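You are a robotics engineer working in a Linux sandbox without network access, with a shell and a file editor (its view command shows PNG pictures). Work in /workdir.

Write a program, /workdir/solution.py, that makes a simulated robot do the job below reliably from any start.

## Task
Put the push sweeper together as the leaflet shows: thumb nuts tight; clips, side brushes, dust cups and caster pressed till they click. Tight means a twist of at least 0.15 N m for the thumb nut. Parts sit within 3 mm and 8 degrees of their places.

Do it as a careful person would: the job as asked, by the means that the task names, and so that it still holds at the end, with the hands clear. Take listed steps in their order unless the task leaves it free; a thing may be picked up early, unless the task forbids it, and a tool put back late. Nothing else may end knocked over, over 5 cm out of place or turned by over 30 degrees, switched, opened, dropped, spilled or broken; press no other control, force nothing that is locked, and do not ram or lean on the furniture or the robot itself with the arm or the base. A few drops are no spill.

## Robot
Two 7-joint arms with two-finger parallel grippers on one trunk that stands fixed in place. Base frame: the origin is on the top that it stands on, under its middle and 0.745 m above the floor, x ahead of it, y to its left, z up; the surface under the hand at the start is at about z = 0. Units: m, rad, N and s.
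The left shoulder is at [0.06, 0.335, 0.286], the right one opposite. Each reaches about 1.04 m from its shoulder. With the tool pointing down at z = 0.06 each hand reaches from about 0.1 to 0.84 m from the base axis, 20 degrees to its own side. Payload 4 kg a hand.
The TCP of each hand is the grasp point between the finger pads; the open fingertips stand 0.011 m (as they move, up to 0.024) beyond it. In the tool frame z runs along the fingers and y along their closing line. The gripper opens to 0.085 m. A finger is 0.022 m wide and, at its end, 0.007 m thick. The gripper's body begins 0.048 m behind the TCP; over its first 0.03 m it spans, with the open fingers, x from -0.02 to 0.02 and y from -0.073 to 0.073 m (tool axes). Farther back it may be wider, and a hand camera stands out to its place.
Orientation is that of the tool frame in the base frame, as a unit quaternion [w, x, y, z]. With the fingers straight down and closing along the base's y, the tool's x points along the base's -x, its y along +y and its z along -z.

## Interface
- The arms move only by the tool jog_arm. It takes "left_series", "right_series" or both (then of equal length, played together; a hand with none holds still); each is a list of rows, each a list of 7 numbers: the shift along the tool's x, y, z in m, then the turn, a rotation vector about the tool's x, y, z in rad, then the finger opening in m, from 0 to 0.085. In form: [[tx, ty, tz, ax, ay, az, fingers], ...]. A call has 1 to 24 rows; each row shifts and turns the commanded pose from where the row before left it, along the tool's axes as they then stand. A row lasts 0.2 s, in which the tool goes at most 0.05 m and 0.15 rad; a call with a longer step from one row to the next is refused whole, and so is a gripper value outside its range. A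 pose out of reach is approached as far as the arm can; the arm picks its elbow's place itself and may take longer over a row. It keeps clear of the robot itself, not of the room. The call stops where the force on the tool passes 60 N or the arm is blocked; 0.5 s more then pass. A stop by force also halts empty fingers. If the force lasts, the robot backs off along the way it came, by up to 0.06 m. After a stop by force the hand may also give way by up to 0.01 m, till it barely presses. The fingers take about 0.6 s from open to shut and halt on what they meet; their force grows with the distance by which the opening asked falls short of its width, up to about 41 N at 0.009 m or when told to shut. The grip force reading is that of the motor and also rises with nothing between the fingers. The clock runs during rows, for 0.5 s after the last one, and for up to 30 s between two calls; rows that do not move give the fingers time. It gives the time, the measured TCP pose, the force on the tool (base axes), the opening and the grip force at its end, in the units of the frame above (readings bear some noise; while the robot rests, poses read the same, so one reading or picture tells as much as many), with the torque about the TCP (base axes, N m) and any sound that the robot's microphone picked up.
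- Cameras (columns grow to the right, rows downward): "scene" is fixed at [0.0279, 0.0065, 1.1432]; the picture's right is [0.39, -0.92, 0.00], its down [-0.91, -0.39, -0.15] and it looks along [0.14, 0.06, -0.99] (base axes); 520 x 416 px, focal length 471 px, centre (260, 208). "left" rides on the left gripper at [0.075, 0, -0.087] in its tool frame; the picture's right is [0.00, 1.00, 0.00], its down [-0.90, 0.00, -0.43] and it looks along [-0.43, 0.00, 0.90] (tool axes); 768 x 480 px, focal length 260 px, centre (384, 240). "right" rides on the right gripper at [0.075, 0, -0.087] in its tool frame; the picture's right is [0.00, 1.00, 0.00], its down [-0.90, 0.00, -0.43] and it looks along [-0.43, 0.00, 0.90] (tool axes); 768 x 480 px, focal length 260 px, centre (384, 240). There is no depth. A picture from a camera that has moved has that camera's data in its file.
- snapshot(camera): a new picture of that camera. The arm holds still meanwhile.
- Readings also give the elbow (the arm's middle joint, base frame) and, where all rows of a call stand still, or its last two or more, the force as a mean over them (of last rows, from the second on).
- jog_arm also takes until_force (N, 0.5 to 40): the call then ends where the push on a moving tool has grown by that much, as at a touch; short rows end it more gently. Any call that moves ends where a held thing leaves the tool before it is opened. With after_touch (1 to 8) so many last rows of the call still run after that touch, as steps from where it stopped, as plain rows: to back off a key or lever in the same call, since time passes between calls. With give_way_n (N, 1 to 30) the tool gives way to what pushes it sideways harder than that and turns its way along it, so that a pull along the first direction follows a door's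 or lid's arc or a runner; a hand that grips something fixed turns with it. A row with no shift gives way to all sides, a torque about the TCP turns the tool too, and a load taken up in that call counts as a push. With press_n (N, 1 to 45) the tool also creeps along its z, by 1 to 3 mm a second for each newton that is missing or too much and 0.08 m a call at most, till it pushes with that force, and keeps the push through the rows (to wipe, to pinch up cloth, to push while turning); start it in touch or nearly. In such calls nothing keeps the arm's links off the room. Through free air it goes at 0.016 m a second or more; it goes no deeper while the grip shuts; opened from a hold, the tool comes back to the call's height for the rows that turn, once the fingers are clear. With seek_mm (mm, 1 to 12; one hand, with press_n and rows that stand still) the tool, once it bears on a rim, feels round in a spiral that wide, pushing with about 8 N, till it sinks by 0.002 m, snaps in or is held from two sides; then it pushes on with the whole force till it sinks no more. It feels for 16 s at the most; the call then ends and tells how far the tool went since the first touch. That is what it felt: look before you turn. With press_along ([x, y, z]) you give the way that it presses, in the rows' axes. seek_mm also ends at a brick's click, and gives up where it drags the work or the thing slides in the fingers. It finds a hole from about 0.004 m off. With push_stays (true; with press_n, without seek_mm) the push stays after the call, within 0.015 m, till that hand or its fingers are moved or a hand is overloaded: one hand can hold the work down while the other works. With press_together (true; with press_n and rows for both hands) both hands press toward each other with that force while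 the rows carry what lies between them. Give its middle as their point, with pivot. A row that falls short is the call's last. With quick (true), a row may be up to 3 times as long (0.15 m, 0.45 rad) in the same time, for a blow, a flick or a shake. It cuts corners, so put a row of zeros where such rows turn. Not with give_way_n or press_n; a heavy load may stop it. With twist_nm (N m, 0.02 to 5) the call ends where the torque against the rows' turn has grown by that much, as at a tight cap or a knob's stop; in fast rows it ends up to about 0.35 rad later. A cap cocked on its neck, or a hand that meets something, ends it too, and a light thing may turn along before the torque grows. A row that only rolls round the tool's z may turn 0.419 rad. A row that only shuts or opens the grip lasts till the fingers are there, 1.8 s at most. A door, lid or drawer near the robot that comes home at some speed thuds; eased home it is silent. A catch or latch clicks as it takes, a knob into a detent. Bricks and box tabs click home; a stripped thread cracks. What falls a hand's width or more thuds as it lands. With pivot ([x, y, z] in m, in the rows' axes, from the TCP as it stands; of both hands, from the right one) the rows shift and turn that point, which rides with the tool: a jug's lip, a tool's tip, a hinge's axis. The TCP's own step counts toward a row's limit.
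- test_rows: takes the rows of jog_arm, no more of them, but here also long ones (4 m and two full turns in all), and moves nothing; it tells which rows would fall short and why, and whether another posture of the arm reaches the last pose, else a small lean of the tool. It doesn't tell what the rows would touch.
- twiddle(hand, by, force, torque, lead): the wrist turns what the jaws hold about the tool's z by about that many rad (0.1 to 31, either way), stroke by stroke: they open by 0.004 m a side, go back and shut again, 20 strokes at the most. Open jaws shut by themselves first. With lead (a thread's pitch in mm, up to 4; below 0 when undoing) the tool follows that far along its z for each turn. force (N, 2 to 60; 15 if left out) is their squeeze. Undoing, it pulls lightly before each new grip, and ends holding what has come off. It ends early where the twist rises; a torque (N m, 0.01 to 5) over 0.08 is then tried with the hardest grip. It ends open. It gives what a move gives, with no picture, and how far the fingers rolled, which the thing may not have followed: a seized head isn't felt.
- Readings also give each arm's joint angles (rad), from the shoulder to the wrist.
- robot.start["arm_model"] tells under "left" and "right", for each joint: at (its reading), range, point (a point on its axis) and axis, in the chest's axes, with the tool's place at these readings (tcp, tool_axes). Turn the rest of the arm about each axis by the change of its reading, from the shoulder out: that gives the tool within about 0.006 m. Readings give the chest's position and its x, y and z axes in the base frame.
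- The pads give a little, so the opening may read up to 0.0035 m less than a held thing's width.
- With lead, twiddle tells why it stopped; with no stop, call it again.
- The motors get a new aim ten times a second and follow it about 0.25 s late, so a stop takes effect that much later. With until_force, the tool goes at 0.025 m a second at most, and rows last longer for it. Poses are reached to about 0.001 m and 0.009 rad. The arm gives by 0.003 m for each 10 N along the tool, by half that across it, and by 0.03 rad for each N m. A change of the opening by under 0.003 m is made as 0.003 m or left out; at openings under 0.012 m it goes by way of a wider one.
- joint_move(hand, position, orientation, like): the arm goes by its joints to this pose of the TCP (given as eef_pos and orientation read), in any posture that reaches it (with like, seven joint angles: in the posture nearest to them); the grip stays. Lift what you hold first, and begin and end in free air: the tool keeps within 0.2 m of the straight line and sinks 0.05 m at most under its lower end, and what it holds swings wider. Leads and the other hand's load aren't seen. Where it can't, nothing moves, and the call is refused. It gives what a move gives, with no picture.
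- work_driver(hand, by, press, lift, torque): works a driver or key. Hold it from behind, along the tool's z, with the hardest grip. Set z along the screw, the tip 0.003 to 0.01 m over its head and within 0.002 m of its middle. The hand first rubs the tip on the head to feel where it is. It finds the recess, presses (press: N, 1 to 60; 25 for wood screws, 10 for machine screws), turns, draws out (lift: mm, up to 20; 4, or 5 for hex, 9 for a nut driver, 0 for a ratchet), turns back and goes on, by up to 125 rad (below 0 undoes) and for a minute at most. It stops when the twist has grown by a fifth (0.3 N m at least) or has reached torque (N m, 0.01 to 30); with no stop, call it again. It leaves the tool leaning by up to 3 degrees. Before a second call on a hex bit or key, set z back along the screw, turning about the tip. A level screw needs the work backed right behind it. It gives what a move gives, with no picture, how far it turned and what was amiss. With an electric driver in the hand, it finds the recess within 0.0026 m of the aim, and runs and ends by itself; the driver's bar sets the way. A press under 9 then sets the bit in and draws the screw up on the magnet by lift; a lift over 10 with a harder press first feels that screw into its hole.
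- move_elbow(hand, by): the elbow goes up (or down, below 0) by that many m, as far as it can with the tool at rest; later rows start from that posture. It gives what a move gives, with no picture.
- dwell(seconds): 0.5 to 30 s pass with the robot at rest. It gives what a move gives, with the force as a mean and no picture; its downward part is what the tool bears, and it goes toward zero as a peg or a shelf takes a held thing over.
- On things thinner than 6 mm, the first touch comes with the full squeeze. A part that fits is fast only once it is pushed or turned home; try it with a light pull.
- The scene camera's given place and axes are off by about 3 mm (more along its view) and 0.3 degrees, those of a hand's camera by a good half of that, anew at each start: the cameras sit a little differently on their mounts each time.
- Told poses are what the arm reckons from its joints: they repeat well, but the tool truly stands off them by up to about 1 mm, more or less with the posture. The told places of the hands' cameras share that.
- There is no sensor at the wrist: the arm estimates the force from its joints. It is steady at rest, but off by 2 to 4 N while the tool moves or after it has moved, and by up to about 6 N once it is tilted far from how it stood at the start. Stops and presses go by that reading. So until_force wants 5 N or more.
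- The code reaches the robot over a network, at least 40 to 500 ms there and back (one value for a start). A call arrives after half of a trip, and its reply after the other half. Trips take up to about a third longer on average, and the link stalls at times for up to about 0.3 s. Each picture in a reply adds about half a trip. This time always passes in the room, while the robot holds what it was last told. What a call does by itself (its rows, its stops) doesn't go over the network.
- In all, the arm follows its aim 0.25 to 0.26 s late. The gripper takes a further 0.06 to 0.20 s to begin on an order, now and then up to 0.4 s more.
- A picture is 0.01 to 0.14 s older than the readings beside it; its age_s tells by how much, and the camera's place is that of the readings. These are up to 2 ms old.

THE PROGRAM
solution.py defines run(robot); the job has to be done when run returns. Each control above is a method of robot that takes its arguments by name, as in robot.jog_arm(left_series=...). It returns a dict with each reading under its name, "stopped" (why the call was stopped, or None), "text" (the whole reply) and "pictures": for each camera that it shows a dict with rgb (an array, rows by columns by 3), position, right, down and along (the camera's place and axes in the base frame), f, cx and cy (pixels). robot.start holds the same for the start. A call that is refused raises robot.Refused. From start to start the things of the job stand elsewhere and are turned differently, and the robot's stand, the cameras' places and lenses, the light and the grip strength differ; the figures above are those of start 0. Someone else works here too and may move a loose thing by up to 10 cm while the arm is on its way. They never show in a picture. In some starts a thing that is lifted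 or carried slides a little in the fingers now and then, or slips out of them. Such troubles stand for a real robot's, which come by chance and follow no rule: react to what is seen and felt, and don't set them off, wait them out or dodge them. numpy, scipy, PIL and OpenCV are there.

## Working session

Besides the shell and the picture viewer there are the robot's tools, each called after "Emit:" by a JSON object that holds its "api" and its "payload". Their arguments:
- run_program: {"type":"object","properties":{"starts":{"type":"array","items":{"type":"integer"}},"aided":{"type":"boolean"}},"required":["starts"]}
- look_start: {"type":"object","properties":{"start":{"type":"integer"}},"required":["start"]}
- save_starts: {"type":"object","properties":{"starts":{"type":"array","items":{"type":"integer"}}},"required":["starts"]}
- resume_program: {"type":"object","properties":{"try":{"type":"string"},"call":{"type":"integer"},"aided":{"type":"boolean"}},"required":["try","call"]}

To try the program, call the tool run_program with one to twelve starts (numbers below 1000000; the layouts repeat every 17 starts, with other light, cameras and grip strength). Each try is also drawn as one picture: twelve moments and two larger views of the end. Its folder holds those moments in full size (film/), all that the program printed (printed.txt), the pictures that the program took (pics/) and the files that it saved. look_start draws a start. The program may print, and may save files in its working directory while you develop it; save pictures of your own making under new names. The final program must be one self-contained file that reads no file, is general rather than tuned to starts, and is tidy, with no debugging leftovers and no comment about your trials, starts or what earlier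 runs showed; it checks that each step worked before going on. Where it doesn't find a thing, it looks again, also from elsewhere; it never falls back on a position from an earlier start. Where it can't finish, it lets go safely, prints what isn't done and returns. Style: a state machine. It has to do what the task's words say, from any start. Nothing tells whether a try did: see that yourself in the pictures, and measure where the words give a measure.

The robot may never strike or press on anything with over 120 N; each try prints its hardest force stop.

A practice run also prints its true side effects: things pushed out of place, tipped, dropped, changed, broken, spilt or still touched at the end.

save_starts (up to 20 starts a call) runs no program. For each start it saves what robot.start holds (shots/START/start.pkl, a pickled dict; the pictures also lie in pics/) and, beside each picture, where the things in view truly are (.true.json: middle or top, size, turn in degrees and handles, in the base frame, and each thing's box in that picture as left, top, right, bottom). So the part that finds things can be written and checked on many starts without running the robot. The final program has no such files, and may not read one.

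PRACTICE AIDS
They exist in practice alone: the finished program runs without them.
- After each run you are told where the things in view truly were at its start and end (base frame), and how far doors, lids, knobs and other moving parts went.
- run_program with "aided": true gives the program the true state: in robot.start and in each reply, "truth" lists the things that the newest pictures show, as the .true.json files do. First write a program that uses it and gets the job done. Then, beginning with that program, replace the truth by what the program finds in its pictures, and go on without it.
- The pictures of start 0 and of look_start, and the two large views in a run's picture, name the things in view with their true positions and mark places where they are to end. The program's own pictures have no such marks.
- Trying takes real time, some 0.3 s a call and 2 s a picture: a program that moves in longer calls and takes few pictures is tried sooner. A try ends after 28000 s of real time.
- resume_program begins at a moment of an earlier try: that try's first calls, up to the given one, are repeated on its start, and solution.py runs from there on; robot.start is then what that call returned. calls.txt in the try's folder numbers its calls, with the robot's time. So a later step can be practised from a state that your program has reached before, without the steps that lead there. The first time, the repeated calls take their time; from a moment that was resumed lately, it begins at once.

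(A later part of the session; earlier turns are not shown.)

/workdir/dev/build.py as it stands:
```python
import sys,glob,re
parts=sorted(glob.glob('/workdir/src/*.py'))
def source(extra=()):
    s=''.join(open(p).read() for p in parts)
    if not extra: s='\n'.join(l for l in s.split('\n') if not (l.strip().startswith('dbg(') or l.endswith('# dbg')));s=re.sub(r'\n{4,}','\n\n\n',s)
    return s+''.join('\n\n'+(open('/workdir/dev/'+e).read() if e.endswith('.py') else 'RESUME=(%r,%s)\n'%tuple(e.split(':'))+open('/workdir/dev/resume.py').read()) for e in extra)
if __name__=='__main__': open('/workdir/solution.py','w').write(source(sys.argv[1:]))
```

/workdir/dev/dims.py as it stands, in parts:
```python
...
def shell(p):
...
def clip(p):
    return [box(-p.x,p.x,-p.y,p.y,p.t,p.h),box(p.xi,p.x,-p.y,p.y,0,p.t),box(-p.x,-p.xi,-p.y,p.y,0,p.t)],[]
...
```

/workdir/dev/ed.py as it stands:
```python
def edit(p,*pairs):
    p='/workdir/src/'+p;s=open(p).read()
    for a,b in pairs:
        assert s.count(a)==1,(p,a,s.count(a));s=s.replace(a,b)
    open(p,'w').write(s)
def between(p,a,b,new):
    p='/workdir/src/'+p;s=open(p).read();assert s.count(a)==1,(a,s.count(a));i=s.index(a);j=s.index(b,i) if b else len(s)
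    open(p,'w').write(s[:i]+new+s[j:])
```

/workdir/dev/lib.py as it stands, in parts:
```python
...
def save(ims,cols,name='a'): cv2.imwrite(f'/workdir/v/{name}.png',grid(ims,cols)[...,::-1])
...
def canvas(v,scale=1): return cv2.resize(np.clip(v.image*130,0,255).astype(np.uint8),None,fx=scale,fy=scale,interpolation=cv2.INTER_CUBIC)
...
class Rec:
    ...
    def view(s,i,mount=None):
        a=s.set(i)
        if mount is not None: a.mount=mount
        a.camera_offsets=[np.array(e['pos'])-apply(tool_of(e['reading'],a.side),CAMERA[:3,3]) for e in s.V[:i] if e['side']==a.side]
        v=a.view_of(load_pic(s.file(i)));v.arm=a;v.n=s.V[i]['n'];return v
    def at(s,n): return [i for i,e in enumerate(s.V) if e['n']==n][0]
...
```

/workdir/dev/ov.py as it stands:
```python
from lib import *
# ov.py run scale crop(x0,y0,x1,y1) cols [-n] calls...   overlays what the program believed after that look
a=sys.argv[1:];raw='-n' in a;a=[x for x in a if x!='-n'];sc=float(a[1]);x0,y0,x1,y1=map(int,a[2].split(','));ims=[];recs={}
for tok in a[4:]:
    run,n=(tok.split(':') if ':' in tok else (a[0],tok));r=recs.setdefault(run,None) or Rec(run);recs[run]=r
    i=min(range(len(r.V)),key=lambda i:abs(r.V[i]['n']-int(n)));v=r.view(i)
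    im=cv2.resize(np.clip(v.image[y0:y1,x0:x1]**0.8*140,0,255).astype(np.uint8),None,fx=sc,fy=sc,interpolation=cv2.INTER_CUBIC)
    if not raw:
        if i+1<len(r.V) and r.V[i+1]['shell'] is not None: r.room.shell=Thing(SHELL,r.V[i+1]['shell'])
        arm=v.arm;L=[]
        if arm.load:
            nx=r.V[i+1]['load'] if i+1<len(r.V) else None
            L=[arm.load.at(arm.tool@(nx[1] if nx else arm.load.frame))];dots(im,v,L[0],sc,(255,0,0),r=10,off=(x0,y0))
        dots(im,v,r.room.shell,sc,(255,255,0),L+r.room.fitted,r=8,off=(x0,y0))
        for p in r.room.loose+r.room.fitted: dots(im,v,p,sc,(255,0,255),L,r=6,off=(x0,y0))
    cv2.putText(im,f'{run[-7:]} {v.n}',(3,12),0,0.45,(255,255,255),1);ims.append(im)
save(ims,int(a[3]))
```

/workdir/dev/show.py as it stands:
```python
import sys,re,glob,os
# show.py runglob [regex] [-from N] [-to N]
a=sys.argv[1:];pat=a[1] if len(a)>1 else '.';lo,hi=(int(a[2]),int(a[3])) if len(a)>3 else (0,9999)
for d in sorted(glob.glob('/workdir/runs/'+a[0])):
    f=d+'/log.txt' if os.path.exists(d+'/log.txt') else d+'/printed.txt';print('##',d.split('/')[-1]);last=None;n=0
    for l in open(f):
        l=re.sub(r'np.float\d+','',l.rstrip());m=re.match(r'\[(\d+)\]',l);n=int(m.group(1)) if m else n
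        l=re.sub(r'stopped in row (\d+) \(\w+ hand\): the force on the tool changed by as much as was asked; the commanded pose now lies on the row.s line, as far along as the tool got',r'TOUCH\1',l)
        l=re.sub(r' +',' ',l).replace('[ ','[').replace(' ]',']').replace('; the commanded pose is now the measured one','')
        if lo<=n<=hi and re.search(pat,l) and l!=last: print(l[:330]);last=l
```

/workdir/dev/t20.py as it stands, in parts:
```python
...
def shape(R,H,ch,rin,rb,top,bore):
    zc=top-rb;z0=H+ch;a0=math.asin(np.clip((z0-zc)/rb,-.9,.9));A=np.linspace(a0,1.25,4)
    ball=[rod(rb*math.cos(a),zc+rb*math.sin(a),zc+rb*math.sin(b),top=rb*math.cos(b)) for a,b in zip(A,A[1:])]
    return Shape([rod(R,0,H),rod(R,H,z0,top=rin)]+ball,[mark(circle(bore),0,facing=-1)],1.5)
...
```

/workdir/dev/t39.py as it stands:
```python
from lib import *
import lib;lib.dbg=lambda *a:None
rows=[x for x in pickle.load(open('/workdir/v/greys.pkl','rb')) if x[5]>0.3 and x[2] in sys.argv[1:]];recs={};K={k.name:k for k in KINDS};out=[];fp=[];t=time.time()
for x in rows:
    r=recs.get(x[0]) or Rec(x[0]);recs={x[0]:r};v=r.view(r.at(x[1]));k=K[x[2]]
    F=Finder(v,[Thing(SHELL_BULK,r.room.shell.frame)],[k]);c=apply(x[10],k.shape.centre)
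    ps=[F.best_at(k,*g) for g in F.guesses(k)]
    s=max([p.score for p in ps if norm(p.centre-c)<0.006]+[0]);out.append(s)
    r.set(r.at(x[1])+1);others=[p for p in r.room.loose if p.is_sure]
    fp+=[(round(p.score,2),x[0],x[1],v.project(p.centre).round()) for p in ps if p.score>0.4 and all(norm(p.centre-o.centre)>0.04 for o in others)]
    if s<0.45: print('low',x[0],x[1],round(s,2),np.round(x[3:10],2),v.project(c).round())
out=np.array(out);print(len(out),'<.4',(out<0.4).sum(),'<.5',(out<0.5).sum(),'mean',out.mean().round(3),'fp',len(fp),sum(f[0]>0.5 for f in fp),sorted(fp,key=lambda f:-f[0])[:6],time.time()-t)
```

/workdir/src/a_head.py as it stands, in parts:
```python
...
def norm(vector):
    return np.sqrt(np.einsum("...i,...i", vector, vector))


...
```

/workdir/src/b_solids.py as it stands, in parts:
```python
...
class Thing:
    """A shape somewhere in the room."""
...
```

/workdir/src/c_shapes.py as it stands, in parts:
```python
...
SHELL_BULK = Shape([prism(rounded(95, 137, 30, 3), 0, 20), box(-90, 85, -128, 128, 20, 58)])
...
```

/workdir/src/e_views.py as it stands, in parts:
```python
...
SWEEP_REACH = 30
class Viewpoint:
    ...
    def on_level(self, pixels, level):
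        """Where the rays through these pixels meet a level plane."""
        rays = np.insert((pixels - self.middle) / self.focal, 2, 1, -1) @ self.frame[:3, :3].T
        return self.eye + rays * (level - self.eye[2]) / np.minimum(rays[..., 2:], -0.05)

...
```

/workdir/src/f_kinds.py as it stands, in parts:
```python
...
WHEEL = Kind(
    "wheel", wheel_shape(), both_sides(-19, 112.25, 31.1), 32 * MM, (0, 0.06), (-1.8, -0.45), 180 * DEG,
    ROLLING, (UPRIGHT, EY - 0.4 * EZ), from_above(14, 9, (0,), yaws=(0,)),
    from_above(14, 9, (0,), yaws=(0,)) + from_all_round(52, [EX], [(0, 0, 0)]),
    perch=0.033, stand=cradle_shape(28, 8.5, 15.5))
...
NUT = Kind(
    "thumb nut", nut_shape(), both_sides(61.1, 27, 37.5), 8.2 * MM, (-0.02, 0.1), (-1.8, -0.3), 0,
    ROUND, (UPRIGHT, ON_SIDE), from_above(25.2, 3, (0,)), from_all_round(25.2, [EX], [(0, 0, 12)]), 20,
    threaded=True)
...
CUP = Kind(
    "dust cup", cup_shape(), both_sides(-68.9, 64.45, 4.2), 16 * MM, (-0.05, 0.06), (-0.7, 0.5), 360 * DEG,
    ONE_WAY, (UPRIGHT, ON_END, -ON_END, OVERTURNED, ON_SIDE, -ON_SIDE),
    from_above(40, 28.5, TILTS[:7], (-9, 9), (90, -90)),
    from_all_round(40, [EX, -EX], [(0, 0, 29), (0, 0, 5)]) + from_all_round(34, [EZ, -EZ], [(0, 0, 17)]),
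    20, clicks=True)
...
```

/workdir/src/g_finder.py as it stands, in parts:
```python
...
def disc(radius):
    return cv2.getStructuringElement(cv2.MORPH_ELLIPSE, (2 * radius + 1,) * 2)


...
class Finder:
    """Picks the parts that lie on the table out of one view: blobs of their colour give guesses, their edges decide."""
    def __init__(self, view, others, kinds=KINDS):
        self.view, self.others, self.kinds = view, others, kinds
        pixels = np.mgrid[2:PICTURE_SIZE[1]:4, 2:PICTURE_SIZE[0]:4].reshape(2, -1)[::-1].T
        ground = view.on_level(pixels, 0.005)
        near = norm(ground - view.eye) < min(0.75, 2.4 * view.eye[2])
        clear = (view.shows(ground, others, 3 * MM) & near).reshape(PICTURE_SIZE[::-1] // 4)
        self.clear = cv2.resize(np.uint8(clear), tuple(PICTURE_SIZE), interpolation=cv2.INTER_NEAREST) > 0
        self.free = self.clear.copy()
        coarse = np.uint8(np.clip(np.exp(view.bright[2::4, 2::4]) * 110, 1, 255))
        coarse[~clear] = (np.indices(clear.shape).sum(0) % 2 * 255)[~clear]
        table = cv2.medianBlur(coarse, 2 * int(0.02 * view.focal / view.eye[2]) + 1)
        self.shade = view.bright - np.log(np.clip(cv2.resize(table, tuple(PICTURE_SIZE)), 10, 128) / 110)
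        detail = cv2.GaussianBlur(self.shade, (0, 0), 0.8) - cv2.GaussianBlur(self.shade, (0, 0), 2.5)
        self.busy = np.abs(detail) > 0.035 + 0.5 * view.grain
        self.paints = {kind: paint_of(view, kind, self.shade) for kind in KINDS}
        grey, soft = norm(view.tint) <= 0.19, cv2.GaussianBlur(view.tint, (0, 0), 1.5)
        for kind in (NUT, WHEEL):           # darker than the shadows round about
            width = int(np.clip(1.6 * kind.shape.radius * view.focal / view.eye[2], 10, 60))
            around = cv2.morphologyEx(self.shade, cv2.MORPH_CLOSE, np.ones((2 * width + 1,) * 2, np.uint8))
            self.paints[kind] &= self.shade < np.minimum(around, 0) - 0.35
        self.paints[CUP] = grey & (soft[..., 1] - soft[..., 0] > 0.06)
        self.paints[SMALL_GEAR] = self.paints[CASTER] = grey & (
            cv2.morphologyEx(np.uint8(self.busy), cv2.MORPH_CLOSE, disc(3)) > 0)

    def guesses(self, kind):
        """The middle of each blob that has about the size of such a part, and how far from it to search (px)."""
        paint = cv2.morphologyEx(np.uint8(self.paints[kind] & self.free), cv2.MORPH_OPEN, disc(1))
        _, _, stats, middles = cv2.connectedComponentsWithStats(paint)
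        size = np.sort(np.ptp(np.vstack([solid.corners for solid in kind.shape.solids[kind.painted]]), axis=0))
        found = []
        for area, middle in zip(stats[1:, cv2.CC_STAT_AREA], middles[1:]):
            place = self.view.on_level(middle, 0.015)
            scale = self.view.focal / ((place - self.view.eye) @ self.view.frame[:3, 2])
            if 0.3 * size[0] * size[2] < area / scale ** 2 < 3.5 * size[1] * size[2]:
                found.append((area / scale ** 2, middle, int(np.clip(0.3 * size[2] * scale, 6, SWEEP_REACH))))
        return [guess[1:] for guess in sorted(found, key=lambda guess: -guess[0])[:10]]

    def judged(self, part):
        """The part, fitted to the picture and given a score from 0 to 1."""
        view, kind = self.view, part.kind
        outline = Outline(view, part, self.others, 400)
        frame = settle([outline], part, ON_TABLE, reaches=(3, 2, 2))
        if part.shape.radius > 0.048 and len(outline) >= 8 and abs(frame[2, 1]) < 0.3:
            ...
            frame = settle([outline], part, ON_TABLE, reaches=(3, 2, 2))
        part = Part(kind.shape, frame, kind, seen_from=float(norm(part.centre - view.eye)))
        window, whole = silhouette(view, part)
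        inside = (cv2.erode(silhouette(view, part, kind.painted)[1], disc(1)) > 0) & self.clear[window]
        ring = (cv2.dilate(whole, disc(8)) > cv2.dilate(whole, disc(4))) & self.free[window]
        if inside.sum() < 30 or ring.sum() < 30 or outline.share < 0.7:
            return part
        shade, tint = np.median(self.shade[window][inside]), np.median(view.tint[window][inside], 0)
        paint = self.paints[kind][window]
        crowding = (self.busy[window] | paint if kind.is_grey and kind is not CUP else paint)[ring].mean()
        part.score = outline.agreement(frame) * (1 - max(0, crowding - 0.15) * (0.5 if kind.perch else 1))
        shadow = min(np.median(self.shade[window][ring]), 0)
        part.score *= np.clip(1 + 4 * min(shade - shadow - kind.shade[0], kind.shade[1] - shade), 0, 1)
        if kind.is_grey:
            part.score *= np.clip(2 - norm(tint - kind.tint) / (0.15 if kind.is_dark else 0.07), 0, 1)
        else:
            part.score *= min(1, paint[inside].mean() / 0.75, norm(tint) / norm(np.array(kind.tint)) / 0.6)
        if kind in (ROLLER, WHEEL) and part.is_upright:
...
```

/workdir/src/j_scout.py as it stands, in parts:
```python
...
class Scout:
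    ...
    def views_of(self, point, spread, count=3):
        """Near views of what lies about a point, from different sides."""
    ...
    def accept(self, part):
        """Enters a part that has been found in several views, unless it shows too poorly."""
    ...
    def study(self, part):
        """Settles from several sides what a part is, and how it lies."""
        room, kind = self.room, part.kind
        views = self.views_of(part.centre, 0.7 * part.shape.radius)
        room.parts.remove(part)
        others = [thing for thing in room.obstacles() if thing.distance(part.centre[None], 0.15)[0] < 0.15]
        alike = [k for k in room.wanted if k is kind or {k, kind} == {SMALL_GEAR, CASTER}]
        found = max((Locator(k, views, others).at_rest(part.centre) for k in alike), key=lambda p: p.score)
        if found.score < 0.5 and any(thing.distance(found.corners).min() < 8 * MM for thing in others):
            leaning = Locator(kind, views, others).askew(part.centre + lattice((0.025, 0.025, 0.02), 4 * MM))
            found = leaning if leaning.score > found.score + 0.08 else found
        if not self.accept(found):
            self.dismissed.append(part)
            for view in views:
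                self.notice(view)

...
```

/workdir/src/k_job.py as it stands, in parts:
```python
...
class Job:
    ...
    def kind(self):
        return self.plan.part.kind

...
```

View /workdir/v/a.png

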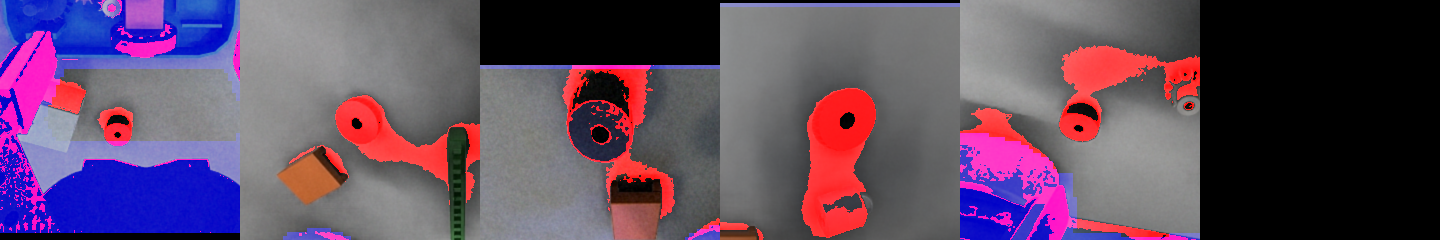

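```bash
cd /workdir/dev; cat > k.py <<'EOF'
from ed import *
edit('g_finder.py',
('''        paint = cv2.morphologyEx(np.uint8(self.paints[kind] & self.free), cv2.MORPH_OPEN, disc(1))
        _, _, stats, middles = cv2.connectedComponentsWithStats(paint)
        size = np.sort(np.ptp(np.vstack([solid.corners for solid in kind.shape.solids[kind.painted]]), axis=0))
        found = []
        for area, middle in zip(stats[1:, cv2.CC_STAT_AREA], middles[1:]):
            place = self.view.on_level(middle, 0.015)
            scale = self.view.focal / ((place - self.view.eye) @ self.view.frame[:3, 2])
            if 0.3 * size[0] * size[2] < area / scale ** 2 < 3.5 * size[1] * size[2]:
                found.append((area / scale ** 2, middle, int(np.clip(0.3 * size[2] * scale, 6, SWEEP_REACH))))
        return [guess[1:] for guess in sorted(found, key=lambda guess: -guess[0])[:10]]
''','''        size = np.sort(np.ptp(np.vstack([solid.corners for solid in kind.shape.solids[kind.painted]]), axis=0))
        found = []
        for lightest in (-0.9, -0.6, 0) if kind.is_dark else (math.inf,):
            paint = np.uint8(self.paints[kind] & self.free & (self.shade < lightest))
            _, _, stats, middles = cv2.connectedComponentsWithStats(cv2.morphologyEx(paint, cv2.MORPH_OPEN, disc(1)))
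            for area, middle in zip(stats[1:, cv2.CC_STAT_AREA], middles[1:]):
                place = self.view.on_level(middle, 0.015)
                scale = self.view.focal / ((place - self.view.eye) @ self.view.frame[:3, 2])
                reach = int(np.clip(0.3 * size[2] * scale, 6, SWEEP_REACH))
                if 0.3 * size[0] * size[2] < area / scale ** 2 < 3.5 * size[1] * size[2] and all(
                        norm(middle - other) > 0.6 * reach for _, other, _ in found):
                    found.append((area / scale ** 2, middle, reach))
        return [guess[1:] for guess in sorted(found, key=lambda guess: -guess[0])[:12]]
'''))
edit('f_kinds.py',('(-0.02, 0.1), (-1.8, -0.3)','(-0.02, 0.1), (-2.8, -0.3)'),('(0, 0.06), (-1.8, -0.45)','(0, 0.06), (-2.8, -0.45)'))
EOF
python k.py; python t39.py 'thumb nut'; python t39.py wheel;  python t39.py 'dust cup'
```

```text
low 014_start4 665 0 [ 0.28  0.41  0.46 -0.98 -0.03  0.02  6.3 ] [360. 367.]
low 015_start0 425 0.44 [ 0.13  0.    0.77 -1.09 -0.05  0.27 16.65] [355.  55.]
low 015_start0 427 0.11 [ 0.1   0.33  0.7  -1.33 -0.04  0.11 16.27] [352. 142.]
111 <.4 2 <.5 3 mean 0.773 fp 39 18 [(np.float64(0.7), '014_start1', 566, array([162., 309.])), (np.float64(0.63), '014_start4', 484, array([367., 232.])), (np.float64(0.61), '014_start4', 701, array([752., 272.])), (np.float64(0.6), '014_start0', 15, array([ 53., 289.])), (np.float64(0.6), '014_start0', 482, array([604., 301.])), (np.float64(0.59), '015_start0', 15, array([ 56., 289.]))] 41.51699781417847
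low 014_start0 256 0 [ 0.26  0.23  0.36 -1.01  0.    0.02 18.82] [383. 361.]
low 014_start0 286 0.36 [ 0.18  0.36  0.42 -1.43  0.01  0.01  5.53] [462. 243.]
low 014_start4 489 0 [ 0.21  0.38  0.41 -1.1  -0.    0.04 13.65] [198.  70.]
low 015_start0 254 0 [ 0.27  0.37  0.54 -1.    0.    0.02 18.22] [382. 359.]
low 015_start0 284 0.32 [ 0.18  0.39  0.44 -1.43  0.01  0.    4.77] [462. 245.]
low 014_start1 169 0.41 [ 0.19  0.45  0.55 -1.44  0.01  0.02 12.18] [231. 117.]
low 014_start1 434 0.43 [ 0.21  0.49  0.57 -1.28  0.01  0.    6.93] [450. 225.]
12 <.4 5 <.5 8 mean 0.383 fp 1 0 [(np.float64(0.45), '014_start0', 286, array([383., 244.]))] 8.52171802520752
low 014_start0 47 0 [  0.18   0.29   0.39   0.2   -0.07   0.09 266.88] [326.  89.]
low 014_start0 49 0.29 [ 0.14  0.25  0.36  0.32 -0.07  0.09 29.09] [308.  75.]
low 014_start0 454 0 [  0.2    0.77   0.82   0.14  -0.06   0.06 765.2 ] [257. 126.]
low 014_start4 82 0 [  0.2    0.83   0.83   0.32  -0.06   0.06 758.15] [220. 117.]
low 014_start4 363 0 [  0.19   0.8    0.8    0.27  -0.06   0.08 217.24] [254. 128.]
low 014_start4 367 0 [  0.18   0.81   0.81   0.13  -0.04  -0.01 690.31] [526. 274.]
low 014_start4 439 0.0 [ 0.26  0.    0.4  -0.32 -0.07  0.05 11.37] [512.  26.]
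low 014_start4 691 0.0 [ 0.26  0.    0.77  0.2  -0.05  0.07 43.51] [703.   5.]
low 015_start0 46 0.38 [ 0.18  0.89  0.91  0.26 -0.07  0.09 31.85] [319.  80.]
low 015_start0 48 0.22 [ 0.14  0.72  0.85  0.33 -0.07  0.09 30.87] [297.  76.]
low 015_start0 569 0 [   0.4     0.      0.84   -0.3    -0.05    0.01 1101.63] [712. 357.]
low 015_start0 612 0 [ 0.3   0.    0.68 -0.04 -0.05  0.05 40.27] [ 16. 222.]
low 015_start0 656 0.0 [ 0.18  0.    0.89  0.24 -0.07  0.07 26.61] [446.  25.]
low 015_start0 877 0.0 [ 0.19  0.    0.8   0.11 -0.07  0.08 29.01] [580.  14.]
low 015_start0 887 0 [ 0.14  0.    0.91  0.2  -0.08  0.1  55.71] [439.  15.]
low 015_start2 257 0.12 [ 0.22  0.12  0.79  0.24 -0.07  0.18 41.24] [159.  51.]
low 015_start3 71 0 [  0.22   0.11   0.8    0.25  -0.08   0.14 250.29] [252. 202.]
low 015_start3 73 0 [  0.19   0.25   0.77  -0.56  -0.09   0.09 105.12] [229. 251.]
low 015_start3 409 0.43 [ 0.09  0.67  0.67 -0.16 -0.06  0.05  8.65] [415. 108.]
low 014_start1 27 0 [ 0.26  0.32  0.32  0.14 -0.06  0.07  9.15] [700. 155.]
low 014_start1 71 0 [  0.35   0.5    0.77  -0.2   -0.07   0.08 358.11] [172. 254.]
low 014_start1 140 0 [ 0.22  0.65  0.65  0.23 -0.07  0.08 89.22] [236. 185.]
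low 014_start1 654 0.0 [ 0.27  0.    0.66 -0.45 -0.06  0.05 19.92] [740.  86.]
low 014_start1 658 0.0 [ 0.32  0.    0.81 -0.84 -0.05  0.02 32.03] [736. 346.]
117 <.4 23 <.5 24 mean 0.648 fp 8 1 [(np.float64(0.66), '014_start4', 451, array([743., 285.])), (np.float64(0.5), '014_start1', 104, array([313., 248.])), (np.float64(0.46), '014_start1', 131, array([397., 298.])), (np.float64(0.46), '014_start1', 131, array([397., 298.])), (np.float64(0.44), '015_start0', 15, array([34., 92.])), (np.float64(0.42), '014_start1', 361, array([664., 289.]))] 111.09865593910217
```

```bash
cd /workdir/dev; cat > k.py <<'EOF'
from lib import *
ims=[];ms=[]
for run,n,q in [('014_start0',454,(257,126)),('014_start4',82,(220,117)),('014_start4',367,(526,274)),('015_start3',71,(252,202)),('014_start1',140,(236,185)),('015_start0',46,(319,80))]:
    r=Rec(run);v=r.view(r.at(n));F=Finder(v,[Thing(SHELL_BULK,r.room.shell.frame)]);im=canvas(v)
    ims.append(np.pad(im,((120,120),(120,120),(0,0)))[q[1]:q[1]+240,q[0]:q[0]+240])
    im[F.paints[CUP],0]=255;im[~F.clear,2]=200
    im=np.pad(im,((120,120),(120,120),(0,0)));ms.append(im[q[1]:q[1]+240,q[0]:q[0]+240])
save(ims+ms,6)
EOF
python k.py
```

```text
(no output)
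```

View /workdir/v/a.png

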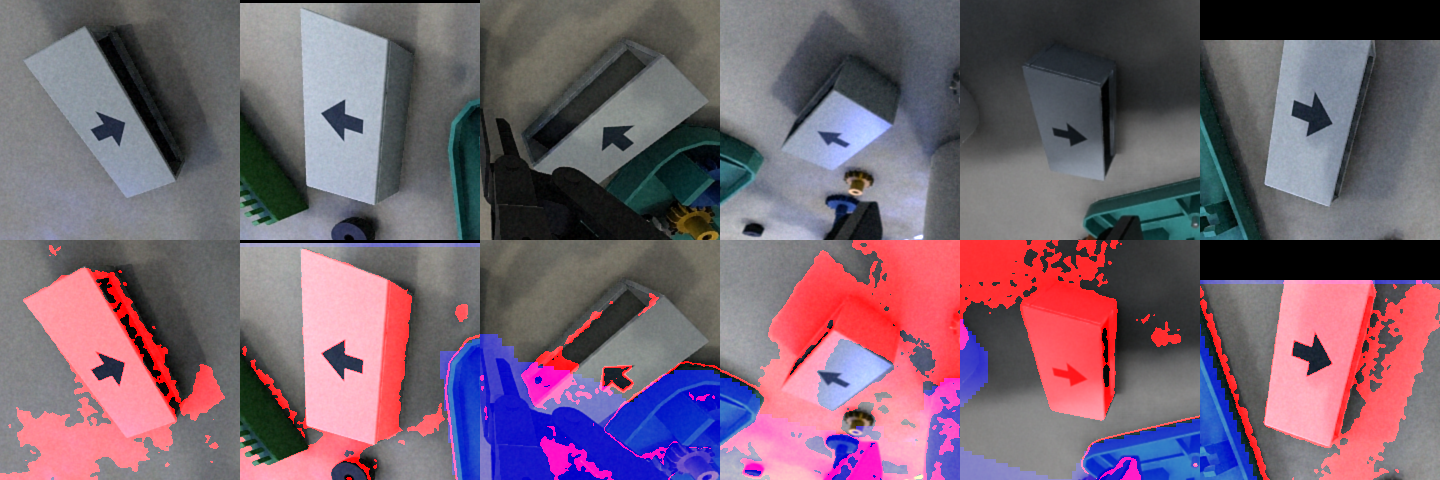

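```bash
cd /workdir/dev; cat > k.py <<'EOF'
from ed import *
edit('g_finder.py',
('''        self.paints[CUP] = grey & (soft[..., 1] - soft[..., 0] > 0.06)
''','''        blueness, brighter = soft[..., 1] - soft[..., 0], cv2.GaussianBlur(self.shade, (0, 0), 1.5) > 0.1
        self.paints[CUP] = (norm(view.tint) <= 0.26) & (blueness > 0.06)
        self.cores = {CUP: (blueness > 0.1, brighter), **dict.fromkeys((NUT, WHEEL), (self.shade < -0.9, self.shade < -0.6))}
'''),
('''        for lightest in (-0.9, -0.6, 0) if kind.is_dark else (math.inf,):
            paint = np.uint8(self.paints[kind] & self.free & (self.shade < lightest))
''','''        for core in (*self.cores.get(kind, ()), True):
            paint = np.uint8(self.paints[kind] & self.free & core)
'''),
('''        paint = self.paints[kind][window]
''','''        paint = self.paints[kind][window] & (np.abs(self.shade[window] - shade) < (0.15 if kind is CUP else math.inf))
'''))
EOF
python k.py; python t39.py 'dust cup'
```

```text
low 014_start4 367 0 [  0.18   0.81   0.81   0.13  -0.04  -0.01 690.31] [526. 274.]
low 014_start4 691 0.0 [ 0.26  0.    0.77  0.2  -0.05  0.07 43.51] [703.   5.]
low 015_start0 139 0.43 [ 0.18  0.77  0.77  0.42 -0.05  0.07  1.89] [ 68. 111.]
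low 015_start0 569 0 [   0.4     0.      0.84   -0.3    -0.05    0.01 1101.63] [712. 357.]
low 015_start0 612 0.0 [ 0.3   0.    0.68 -0.04 -0.05  0.05 40.27] [ 16. 222.]
low 015_start0 656 0.0 [ 0.18  0.    0.89  0.24 -0.07  0.07 26.61] [446.  25.]
low 015_start0 877 0.0 [ 0.19  0.    0.8   0.11 -0.07  0.08 29.01] [580.  14.]
low 015_start0 887 0.0 [ 0.14  0.    0.91  0.2  -0.08  0.1  55.71] [439.  15.]
low 015_start2 257 0.2 [ 0.22  0.12  0.79  0.24 -0.07  0.18 41.24] [159.  51.]
low 015_start3 71 0.29 [  0.22   0.11   0.8    0.25  -0.08   0.14 250.29] [252. 202.]
low 015_start3 73 0 [  0.19   0.25   0.77  -0.56  -0.09   0.09 105.12] [229. 251.]
low 014_start1 27 0 [ 0.26  0.32  0.32  0.14 -0.06  0.07  9.15] [700. 155.]
low 014_start1 654 0.0 [ 0.27  0.    0.66 -0.45 -0.06  0.05 19.92] [740.  86.]
low 014_start1 658 0.0 [ 0.32  0.    0.81 -0.84 -0.05  0.02 32.03] [736. 346.]
117 <.4 13 <.5 16 mean 0.709 fp 11 4 [(np.float64(0.84), '014_start1', 102, array([302., 371.])), (np.float64(0.66), '014_start4', 451, array([744., 285.])), (np.float64(0.61), '014_start0', 578, array([ 44., 255.])), (np.float64(0.6), '014_start0', 578, array([ 47., 253.])), (np.float64(0.46), '014_start1', 131, array([397., 298.])), (np.float64(0.46), '014_start1', 131, array([397., 298.]))] 147.21858501434326
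```

```bash
cd /workdir/dev; cat > k.py <<'EOF'
from ed import *
edit('j_scout.py',
('''        room, kind = self.room, part.kind
        views = self.views_of(part.centre, 0.7 * part.shape.radius)
''','''        room, kind = self.room, part.kind
        part.evidence = min(part.evidence, 0.3)
        self.dismissed.append(part)
        views = self.views_of(part.centre, 0.7 * part.shape.radius)
'''),
('''        if not self.accept(found):
            self.dismissed.append(part)
            for view in views:
''','''        if self.accept(found):
            self.dismissed.remove(part)
        else:
            for view in views:
'''))
EOF
python k.py; cd ..; python dev/show.py '015_start0' '.' 870 1100 | grep -v -E 'notice|CHOOSE|APPROACH|RECORD' | cut -c1-170 | head -90
```

```text
## 015_start0
[881] located caster 0.6 [0.218 -0.149 0.014] up [0.005 0.01 1.]
[881] PLAN caster left 0.3 [-0.069 0. 0.03] [0.218 -0.149 0.014] w 22.0 lean 1 0
[885] seen 0.57 True [0. 0. 0.] [0. 0. 0.]
[885] GRASP 1859.3
[887] close 0.6 [0.83 -0.42 0.02] [-0. -0. -4.6]
[896] width 22.8 missed [0.37 -0.57 -0.05] [-0.1 -0.2 -0.2] [0.8 1. 0.9]
[897] ALIGN 1875.0
[899] load 0.61 0.67 [0. -0.1 0.5] 2.5 22.8
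[899] seat [0.27 2.3 -0.3] [-0.1 0.1 0.]
[901] load 0.64 0.71 [0. -0.1 0.4] 2.6 22.8
[901] seat [0.12 -0.17 -0.07] [0. 0. 0.]
[901] INSERT 1882.8
[905] insert 0 gap 1.4 [-0.1 -0.4] [0.4 0.9 4.3]
[906] heard: snap
[906] push 18 gap 0.2 [-1.1 3.9 16.8] True
[906] RELEASE 1890.1
[910] CHECK 1895.7
[911] placed caster 1 [0.68 0.62] [0.58 -0.12 -0.22] [-1.1 -2.3 -0.2]
[911] PLAN dust cup left 0.71 [-0.069 -0.064 0.004] [0.453 0.383 0.017] w 40.0 lean 0 0
[913] seen 0.93 True [-1.44 1.18 0.] [0. 0. 0.1]
[913] GRASP 1899.8
[915] close 0.9 [0.02 -0.04 -0.22] [0. 0. 0.1]
[924] width 40.0 missed [-0.13 -0.11 0.12] [0.1 0.1 0.1] [0.1 0.5 1.1]
[925] ALIGN 1914.3
[927] load 0.83 0.86 [0.6 -0.1 -1.9] 2.2 40.0
[927] seat [-2.81 6.1 -0.13] [-0.1 0.1 -0.]
[929] load 0.88 0.91 [0.6 -0.1 -2.] 2.3 40.0
[929] seat [-0.23 -0.07 0.24] [-0.1 -0. 0.]
[929] INSERT 1924.5
[933] blocked 2.9 [0.4 1.3 3.7] to go 9.5
[934] insert 0 gap 10.7 [-0. 0.4] [0.4 1.6 0.7]
[936] load 0.85 0.91 [0.6 -0.1 -2.] 2.3 40.0
[936] seat [0.05 0.03 -0.11] [0.1 -0.1 0.]
[940] blocked 2.0 [-1.4 0.5 6.3] to go 9.4
[941] insert 1 gap 10.8 [0. 0.3] [-0.5 1.6 1.3]
[943] load 0.86 0.91 [0.6 -0.1 -2.] 2.3 40.0
[943] seat [-0.05 -0.02 0.04] [0. 0.1 -0.]
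[947] blocked 2.2 [-1.2 0. 3.9] to go 9.6
[948] insert 2 gap 11.1 [-0.3 -1.4] [-1.4 1.3 0.5]
[950] load 0.89 0.9 [0.6 -0.1 -1.9] 2.4 40.0
[950] seat [0.07 0.04 0.09] [-0. -0. 0.]
[955] blocked 4.0 [-1. 2. 6.2] to go 7.7
[956] insert 3 gap 10.5 [0.5 1.7] [-1.3 1.2 -0.5]
[958] load 0.85 0.92 [0.6 -0.1 -2.] 2.3 40.0
[958] seat [0.71 -0.26 -0.18] [0.1 0. 0.1]
[963] blocked 5.7 [0.7 2.1 8.4] to go 9.4
[964] insert 4 gap 11.9 [1.4 0.4] [-0.3 1.4 0.]
[966] load 0.82 0.87 [0.5 -0.2 -1.8] 2.3 40.0
[966] seat [0.25 -0.06 0.07] [-0.1 -0.1 0.1]
[972] blocked 3.8 [-1. 0.4 6.1] to go 3.9
[973] insert 5 gap 6.4 [-2. 0.5] [0.2 1.3 0.]
[974] heard: snap
[974] push 18 gap 1.1 [-0.6 3.1 16.8] True
[974] RELEASE 1970.8
[978] CHECK 1976.4
[979] placed dust cup 1 [0.92 0.92] [-0.05 -0.47 -0.45] [-0.1 0.1 -0.3]
[979] PLAN dust cup right 0.76 [-0.069 0.064 0.004] [0.33 -0.165 0.017] w 40.0 lean 0 0
[983] seen 0.84 True [-1.3 -0.62 0.] [0. -0. 0.6]
[983] GRASP 1990.7
[985] close 0.79 [0.16 -0.15 0.04] [0. 0. 0.]
[994] width 40.0 missed [0.03 -0.19 -0.73] [-0.1 -0.2 -0.] [0.7 -2. -0.8]
[995] ALIGN 2005.7
[997] load 0.75 0.82 [-0.2 0. -1.4] 2.4 40.0
[997] seat [-0.82 -1.06 -0.07] [-0. -0.1 0.]
[999] load 0.77 0.88 [-0.1 0.1 -1.6] 2.6 40.0
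[999] seat [0.17 -0.15 -0.1] [-0. 0.1 -0.]
[999] INSERT 2012.5
[1003] blocked 3.0 [-0.8 -2.1 7.2] to go 9.5
[1004] insert 0 gap 10.2 [0.1 0.1] [0.5 -3.8 1.9]
[1006] load 0.77 0.88 [-0.1 0.1 -1.6] 2.6 40.0
[1006] seat [-0.05 0.23 -0.16] [0. -0.1 0.]
[1010] blocked 1.9 [0.3 -2.1 5.9] to go 9.3
[1011] insert 1 gap 9.9 [0. 0.2] [-0.3 -2.8 1.1]
[1013] load 0.78 0.87 [-0.1 0.1 -1.6] 2.6 40.0
[1013] seat [0.01 -0.54 0.06] [0. 0.1 0.]
[1019] blocked 2.9 [-1.2 1.1 5.7] to go 3.0
[1020] insert 2 gap 4.7 [-0.3 -0.8] [0. -1.9 0.8]
[1021] heard: snap
[1021] push 18 gap 1.0 [-1.2 -6.2 19.5] True
[1021] RELEASE 2036.3
[1025] CHECK 2042.8
[1026] placed dust cup 1 [0.94 0.94] [0.06 -0.25 -0.53] [0.1 -0.2 -0.2]
[1026] CLEAR_HANDS 2042.8
[1028] !! the sweeper is put together
```

```bash
cd /workdir; cat src/c_shapes.py; python dev/show.py '015_start5' '.' 850 1200 | grep -v -E 'notice|CHOOSE|APPROACH|RECORD|load|seat' | cut -c1-170 | head -90
```

```text
# ---------------------------------------------------------------- the sweeper's parts
# The shell's frame lies on the table under its middle, with x toward the gears.

def shell_shape():
    outer, inner = rounded(95, 137, 30, 3), rounded(92.3, 134.3, 27.3, 3)
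    solids = [prism(inner, 0, 4.2), rod(8, 4.2, 30, -69), rod(4, 30, 39, -69)]
    solids += [prism([outer[i - 1], outer[i], inner[i], inner[i - 1]], 0, 20) for i in range(len(outer))]
    for s in (1, -1):
        for x, y in ((6, 90), (28.4, 76), (61.1, 86.5)):
            solids += [rod(6.2, 4.2, 11, x, s * y), rod(3, 11, 27, x, s * y)]
        solids += [rod(7, 4.2, 31.5, 61.1, s * 27), rod(3, 31.5, 45.7, 61.1, s * 27),
                   box(49.1, 73.1, s * 110.5, s * 115.5, 4.2, 31.5)]
        for y0, y1 in ((65, 104), (120.5, 128)):
            solids.append(box(-22.45, -15.55, s * y0, s * y1, 4.2, 28.1))
            for k in (1, -1):
                cheek = [(9, 4.2), (9, 37.2), (5.75, 37.2), (3.45, 34.1), (3.45, 4.2)]
                solids.append(prism([(k * x - 19, z) for x, z in cheek], s * y0, s * y1, 1))
        solids += [box(-22.45, -15.55, s * y, s * (y + 2), 28.1, 34.2) for y in (75, 94)]
        solids += [box(7.1, 24.4, s * 46.55, s * 50.35, 4.2, 20)]
        solids += [box(x, x + 2.8, s * 39.1, s * 46.55, 4.2, 20) for x in (7.1, 21.6)]
        solids += [box(-84.8, -51.1, s * y, s * (y + 2.8), 4.2, 14) for y in (17.5, 108.6)]
        solids += [box(x, x + 2.15, s * 20, s * 100, 4.2, top) for x, top in ((-48.15, 9), (-91.8, 12))]
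    return Shape(solids, [mark(rectangle(29, 45, -30, 30), 4.4)], 2.5)


def gear_shape(teeth, radius, shaft=None):
    tooth = prism([(radius - 0.5, -1), (radius + 3.8, -0.4), (radius + 3.8, 0.4), (radius - 0.5, 1)], 0, 8)
    solids = [rod(radius, 0, 8), rod(7, 8, 20)] + [tooth.turned(EZ * k * math.tau / teeth) for k in range(teeth)]
    if shaft:
        return Shape(solids + [rod(5, 20, shaft)], [], 1.5)
    return Shape(solids, [mark(circle(3.35), 20), mark(circle(3.35), 0, facing=-1)], 1.5)


def comb_shape():
    teeth = [box(-2, 2, y - 1.4, y + 1.4, 28, 37) for y in range(-42, 43, 6)]
    return Shape([box(-5, 5, -46, 46, 0, 28)] + teeth, [], 2)


def roller_shape():
    return Shape([rod(21.8, -60.5, 60.5, axis=1), rod(3, -74, -60.5, axis=1), rod(3, 60.5, 74, axis=1)], [], 2)


def wheel_shape():
    return Shape([rod(25.9, -6.6, 6.6, axis=1, sides=32)] + [rod(3, 6.6 * s, 14.2 * s, axis=1) for s in (1, -1)], [], 1.5)


def clip_shape():
    legs = [box(x, x + 3.6, -17, 17, 0, 8.4) for x in (-13.3, 9.7)]
    return Shape([box(-13.3, 13.3, -17, 17, 8.4, 16)] + legs, [], 1.5)


def cover_shape():
    holes = [mark(circle(radius, 0, s * y), level, facing=facing) for s in (1, -1)
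             for radius, y in ((3.7, 27), (5.9, 86.5)) for level, facing in ((6, 1), (0, -1))]
    return Shape([prism(rounded(23, 117, 8, 4), 0, 6)], 3 * holes, 2)


def nut_shape():
    return Shape([rod(12.6, 0, 16)], [mark(circle(3.4), 16), mark(circle(3.4), 0, facing=-1)], 1.5)


def brush_shape():
    bristles = prism(rectangle(-2.2, 2.2, 5, 7), 12.9, 45.7, 0, rectangle(-6.1, 6.1, 14.4, 16.4))
    return Shape([rod(13.9, 0, 15)] + [bristles.turned(EZ * k * math.tau / 3) for k in range(3)],
                 [mark(circle(5.3), 0, facing=-1)], 1.5)


def caster_shape():
    ball = [(8.3 * math.cos(angle), 18 + 8.3 * math.sin(angle)) for angle in (0.25, 0.65, 1.05, 1.55)]
    solids = [rod(radius, low, high, top=top) for (radius, low), (top, high) in zip(ball, ball[1:])]
    return Shape([rod(11, 0, 18.7), rod(11, 18.7, 20.1, top=9.8)] + solids, 2 * [mark(circle(4.5), 0, facing=-1)], 1.5)


def cup_shape():
    arrow = [(-10.8, -3.65), (-1.3, -3.65), (-1.3, -10.7), (10.7, 0), (-1.3, 10.7), (-1.3, 3.65), (-10.8, 3.65)]
    mouth = mark(rectangle(-40.8, 40.8, 7.5, 31.5), 20, 0)
    return Shape([box(-20, 20, -43.4, 43.4, 0, 34)], 2 * [mark(arrow, 34)] + [mouth], 2)


def cradle_shape(length, inner, outer):
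    return Shape([box(-23, 23, -length, length, 0, 6)] + [box(-11, 11, s * inner, s * outer, 6, 38) for s in (1, -1)])


SHELL = shell_shape()
SHELL_BULK = Shape([prism(rounded(95, 137, 30, 3), 0, 20), box(-90, 85, -128, 128, 20, 58)])

# The leaflet's frame lies on the table under its lower edge, with x pointing away behind it.
LEAFLET_FACE = spun(-60 * DEG * EY)
LEAFLET = Shape([prism([(0, 0), (152, 265), (158, 265), (193, 0)], -213, 213, 1)])
LEAFLET_SHEET = Shape([box(6, 304, -210, 210, -1, 0)], [], 6)
LEAFLET_DRAWINGS = ([(218, y) for y in range(-160, 161, 80)] + [(133, y) for y in (-160, 0, 80, 160)]
                    + [(45, 160), (50, 40), (50, -120)])
## 015_start5
[851] seen 0.57 True [0. 0. 0.] [0. 0. 0.]
[851] GRASP 1792.6
[853] close 0.45 [0.71 -0.36 0.02] [0. -0. 1.1]
[862] width 22.8 missed [-0.16 0.08 -0.52] [-0.1 0.1 -0.2] [0.6 -0.3 -0.1]
[863] ALIGN 1806.8
[867] INSERT 1814.0
[871] insert 0 gap 0.9 [0.6 -0.2] [-0.6 -1. 0.9]
[872] heard: snap
[872] push 18 gap -0.4 [-2.7 1.7 18.2] True
[872] RELEASE 1820.9
[876] CHECK 1826.4
[877] placed caster 1 [0.39 0.41] [-0.58 -0.12 0.56] [-0.4 0.5 -0.]
[877] SEARCH 1826.4
[883] located dust cup 0.7 [0.113 0.192 0.018] up [0.006 0.01 1.]
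[883] PLAN dust cup right 1.61 [-0.069 0.064 0.004] [0.113 0.192 0.018] w 40.0 lean 19 20
[889] seen 0.81 True [0. 0. 0.] [0. 0. 0.]
[889] GRASP 1862.6
[891] close 0.69 [-0.65 1.75 -0.22] [0. 0. 0.9]
[900] width 39.9 missed [0.51 -0.18 0.01] [0. 0.1 -0.] [1.5 -0.1 1.4]
[901] ALIGN 1878.5
[906] INSERT 1888.9
[910] blocked 2.6 [-0.4 -0.2 4.7] to go 9.2
[911] insert 0 gap 9.6 [0.2 0.1] [-0.8 0. 1.8]
[918] blocked 2.8 [0.7 1.6 7.5] to go 6.6
[919] insert 1 gap 7.5 [-0.4 0.3] [-0.4 1.1 1.9]
[920] push 18 gap 4.2 [-2.7 -2.7 18.6] False
[921] push 30 gap 4.2 [-4.3 -5.3 28.8] False
[921] RELEASE 1906.9
[925] CHECK 1912.5
[926] placed dust cup 1 [0.57 0.67] [-0.25 -1.4 4.78] [-3.2 -0.2 -0.5]
[926] PRESS 1912.5
[931] blocked 2.1 [-0.5 -1.2 3.7] to go 5.5
[933] press 25 [0.65 0.1 -4.68] [-0.3 -0.3 -0.1] [-2.3 -7. 26.4] False
[934] press 35 [1.17 0.23 -4.58] [-0.2 -0.2 0.1] [-2.7 -8.6 38.] False
[935] press 45 [1.49 0.39 -4.58] [-0.2 -0.3 0.1] [-3.5 -9.8 41.8] False
[938] !! the dust cup doesn't click
[938] SEARCH 1932.6
[944] shell 0.84 0.51 [-0.27 -0.26 -0.] [0.1 -0.1 -0.]
[944] located dust cup 0.58 [0.209 0.109 0.028] up [-0.055 0.088 -0.995] askew
[944] PLAN dust cup right 3.06 [-0.069 0.064 0.004] [0.079 -0.167 0.017] w 40.0 lean 20 20
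[947] seen 0.75 True [-2. 0.69 0.] [0. -0. 0.1]
[947] GRASP 1970.0
[949] close 0.74 [-0.02 0.43 0.15] [0. 0. 0.]
[958] width 39.9 missed [0.02 0.03 -0.9] [0. -0.1 0.1] [-0.2 -0.1 1.8]
[959] ALIGN 1985.6
[963] !! ALIGN: the right hand falls short of its aim
[963] RECOVER 1997.5
[964] SET_ASIDE 1999.1
[967] SET_ASIDE 2008.1
[984] located dust cup 0.7 [0.222 -0.189 0.017] up [-0.005 -0.002 1.]
[984] PLAN dust cup left 0.97 [-0.069 -0.064 0.004] [0.222 -0.189 0.017] w 40.0 lean 0 0
[988] seen 0.79 True [0. 0. 0.] [0. 0. 0.]
[988] GRASP 2049.5
[990] close 0.82 [1.16 0.87 -0.36] [0. 0. -0.1]
[999] width 39.9 missed [0.59 -0.04 -0.2] [-0. 0.1 -0.1] [-0.4 -1.1 0.]
[1000] ALIGN 2064.4
[1004] INSERT 2073.6
[1010] blocked 3.5 [-2.7 2.7 6.] to go 3.5
[1011] insert 0 gap 4.2 [0.6 -0.1] [-0.4 -0.5 -0.6]
[1012] push 18 gap 3.8 [-1.9 3.8 17.4] False
[1013] push 30 gap 1.7 [-3.4 6.7 30.2] False
[1013] RELEASE 2086.2
[1017] CHECK 2092.2
[1018] placed dust cup 1 [0.91 0.91] [0.78 0.19 3.16] [0.1 -3.5 0.1]
[1018] PRESS 2092.2
[1024] blocked 2.5 [-0.1 4.2 7.] to go 2.5
[1026] press 25 [0.71 1.26 -0.89] [0.1 -0.1 -0.1] [-4. 5.4 25.] False
[1027] press 35 [0.99 1.13 -0.8] [0.1 0.1 -0.1] [-4.7 7.2 34.5] False
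[1028] press 45 [1.39 1.07 -0.9] [0.3 0.1 -0.1] [-5.2 8.5 45.6] False
[1029] heard: snap
[1031] PLAN dust cup right 12.55 staged [0.209 0.109 0.028] w 40.0 lean 6 0
[1036] seen 0 True [0. 0. 0.] [0. 0. 0.]
[1036] GRASP 2124.8
[1038] close 0.25 [0.09 -0.25 -0.04] [-0.7 -0.2 1.]
[1038] !! GRASP: the dust cup is no longer where it was
[1038] RECOVER 2127.6
[1041] SEARCH 2130.4
[1045] shell 0.81 0.49 [-0.41 -0.01 -0.16] [-0.1 -0. -0.1]
[1047] located dust cup 0.85 [0.206 0.101 0.025] up [0.235 -0.012 0.972] askew
[1047] PLAN dust cup right 6.28 staged [0.206 0.101 0.025] w 40.0 lean 21 15
[1050] seen 0 True [0. 0. 0.] [0. 0. 0.]
[1050] GRASP 2179.4
[1052] close 0.85 [0.07 -0.28 0.56] [-0.3 0.2 -0.]
[1061] width 39.9 missed [0.25 -0.33 0.37] [-0.3 -0.1 0.2] [-1.3 0.6 2.3]
[1062] SET_ASIDE 2192.8
[1070] blocked 1.9 [-0.4 -1. 6.] to go 1.9
[1075] PLAN dust cup left 1.55 [-0.069 0.064 0.004] [0.32 -0.21 0.017] w 40.0 lean 10 10
[1079] seen 0.74 True [-0.9 -0.52 0.] [-0. -0. -0.4]
[1079] GRASP 2219.6
```

```bash
cd /workdir/dev; python ov.py 015_start0 1.5 130,0,640,330 2 929 936 979 999
```

```text
(no output)
```

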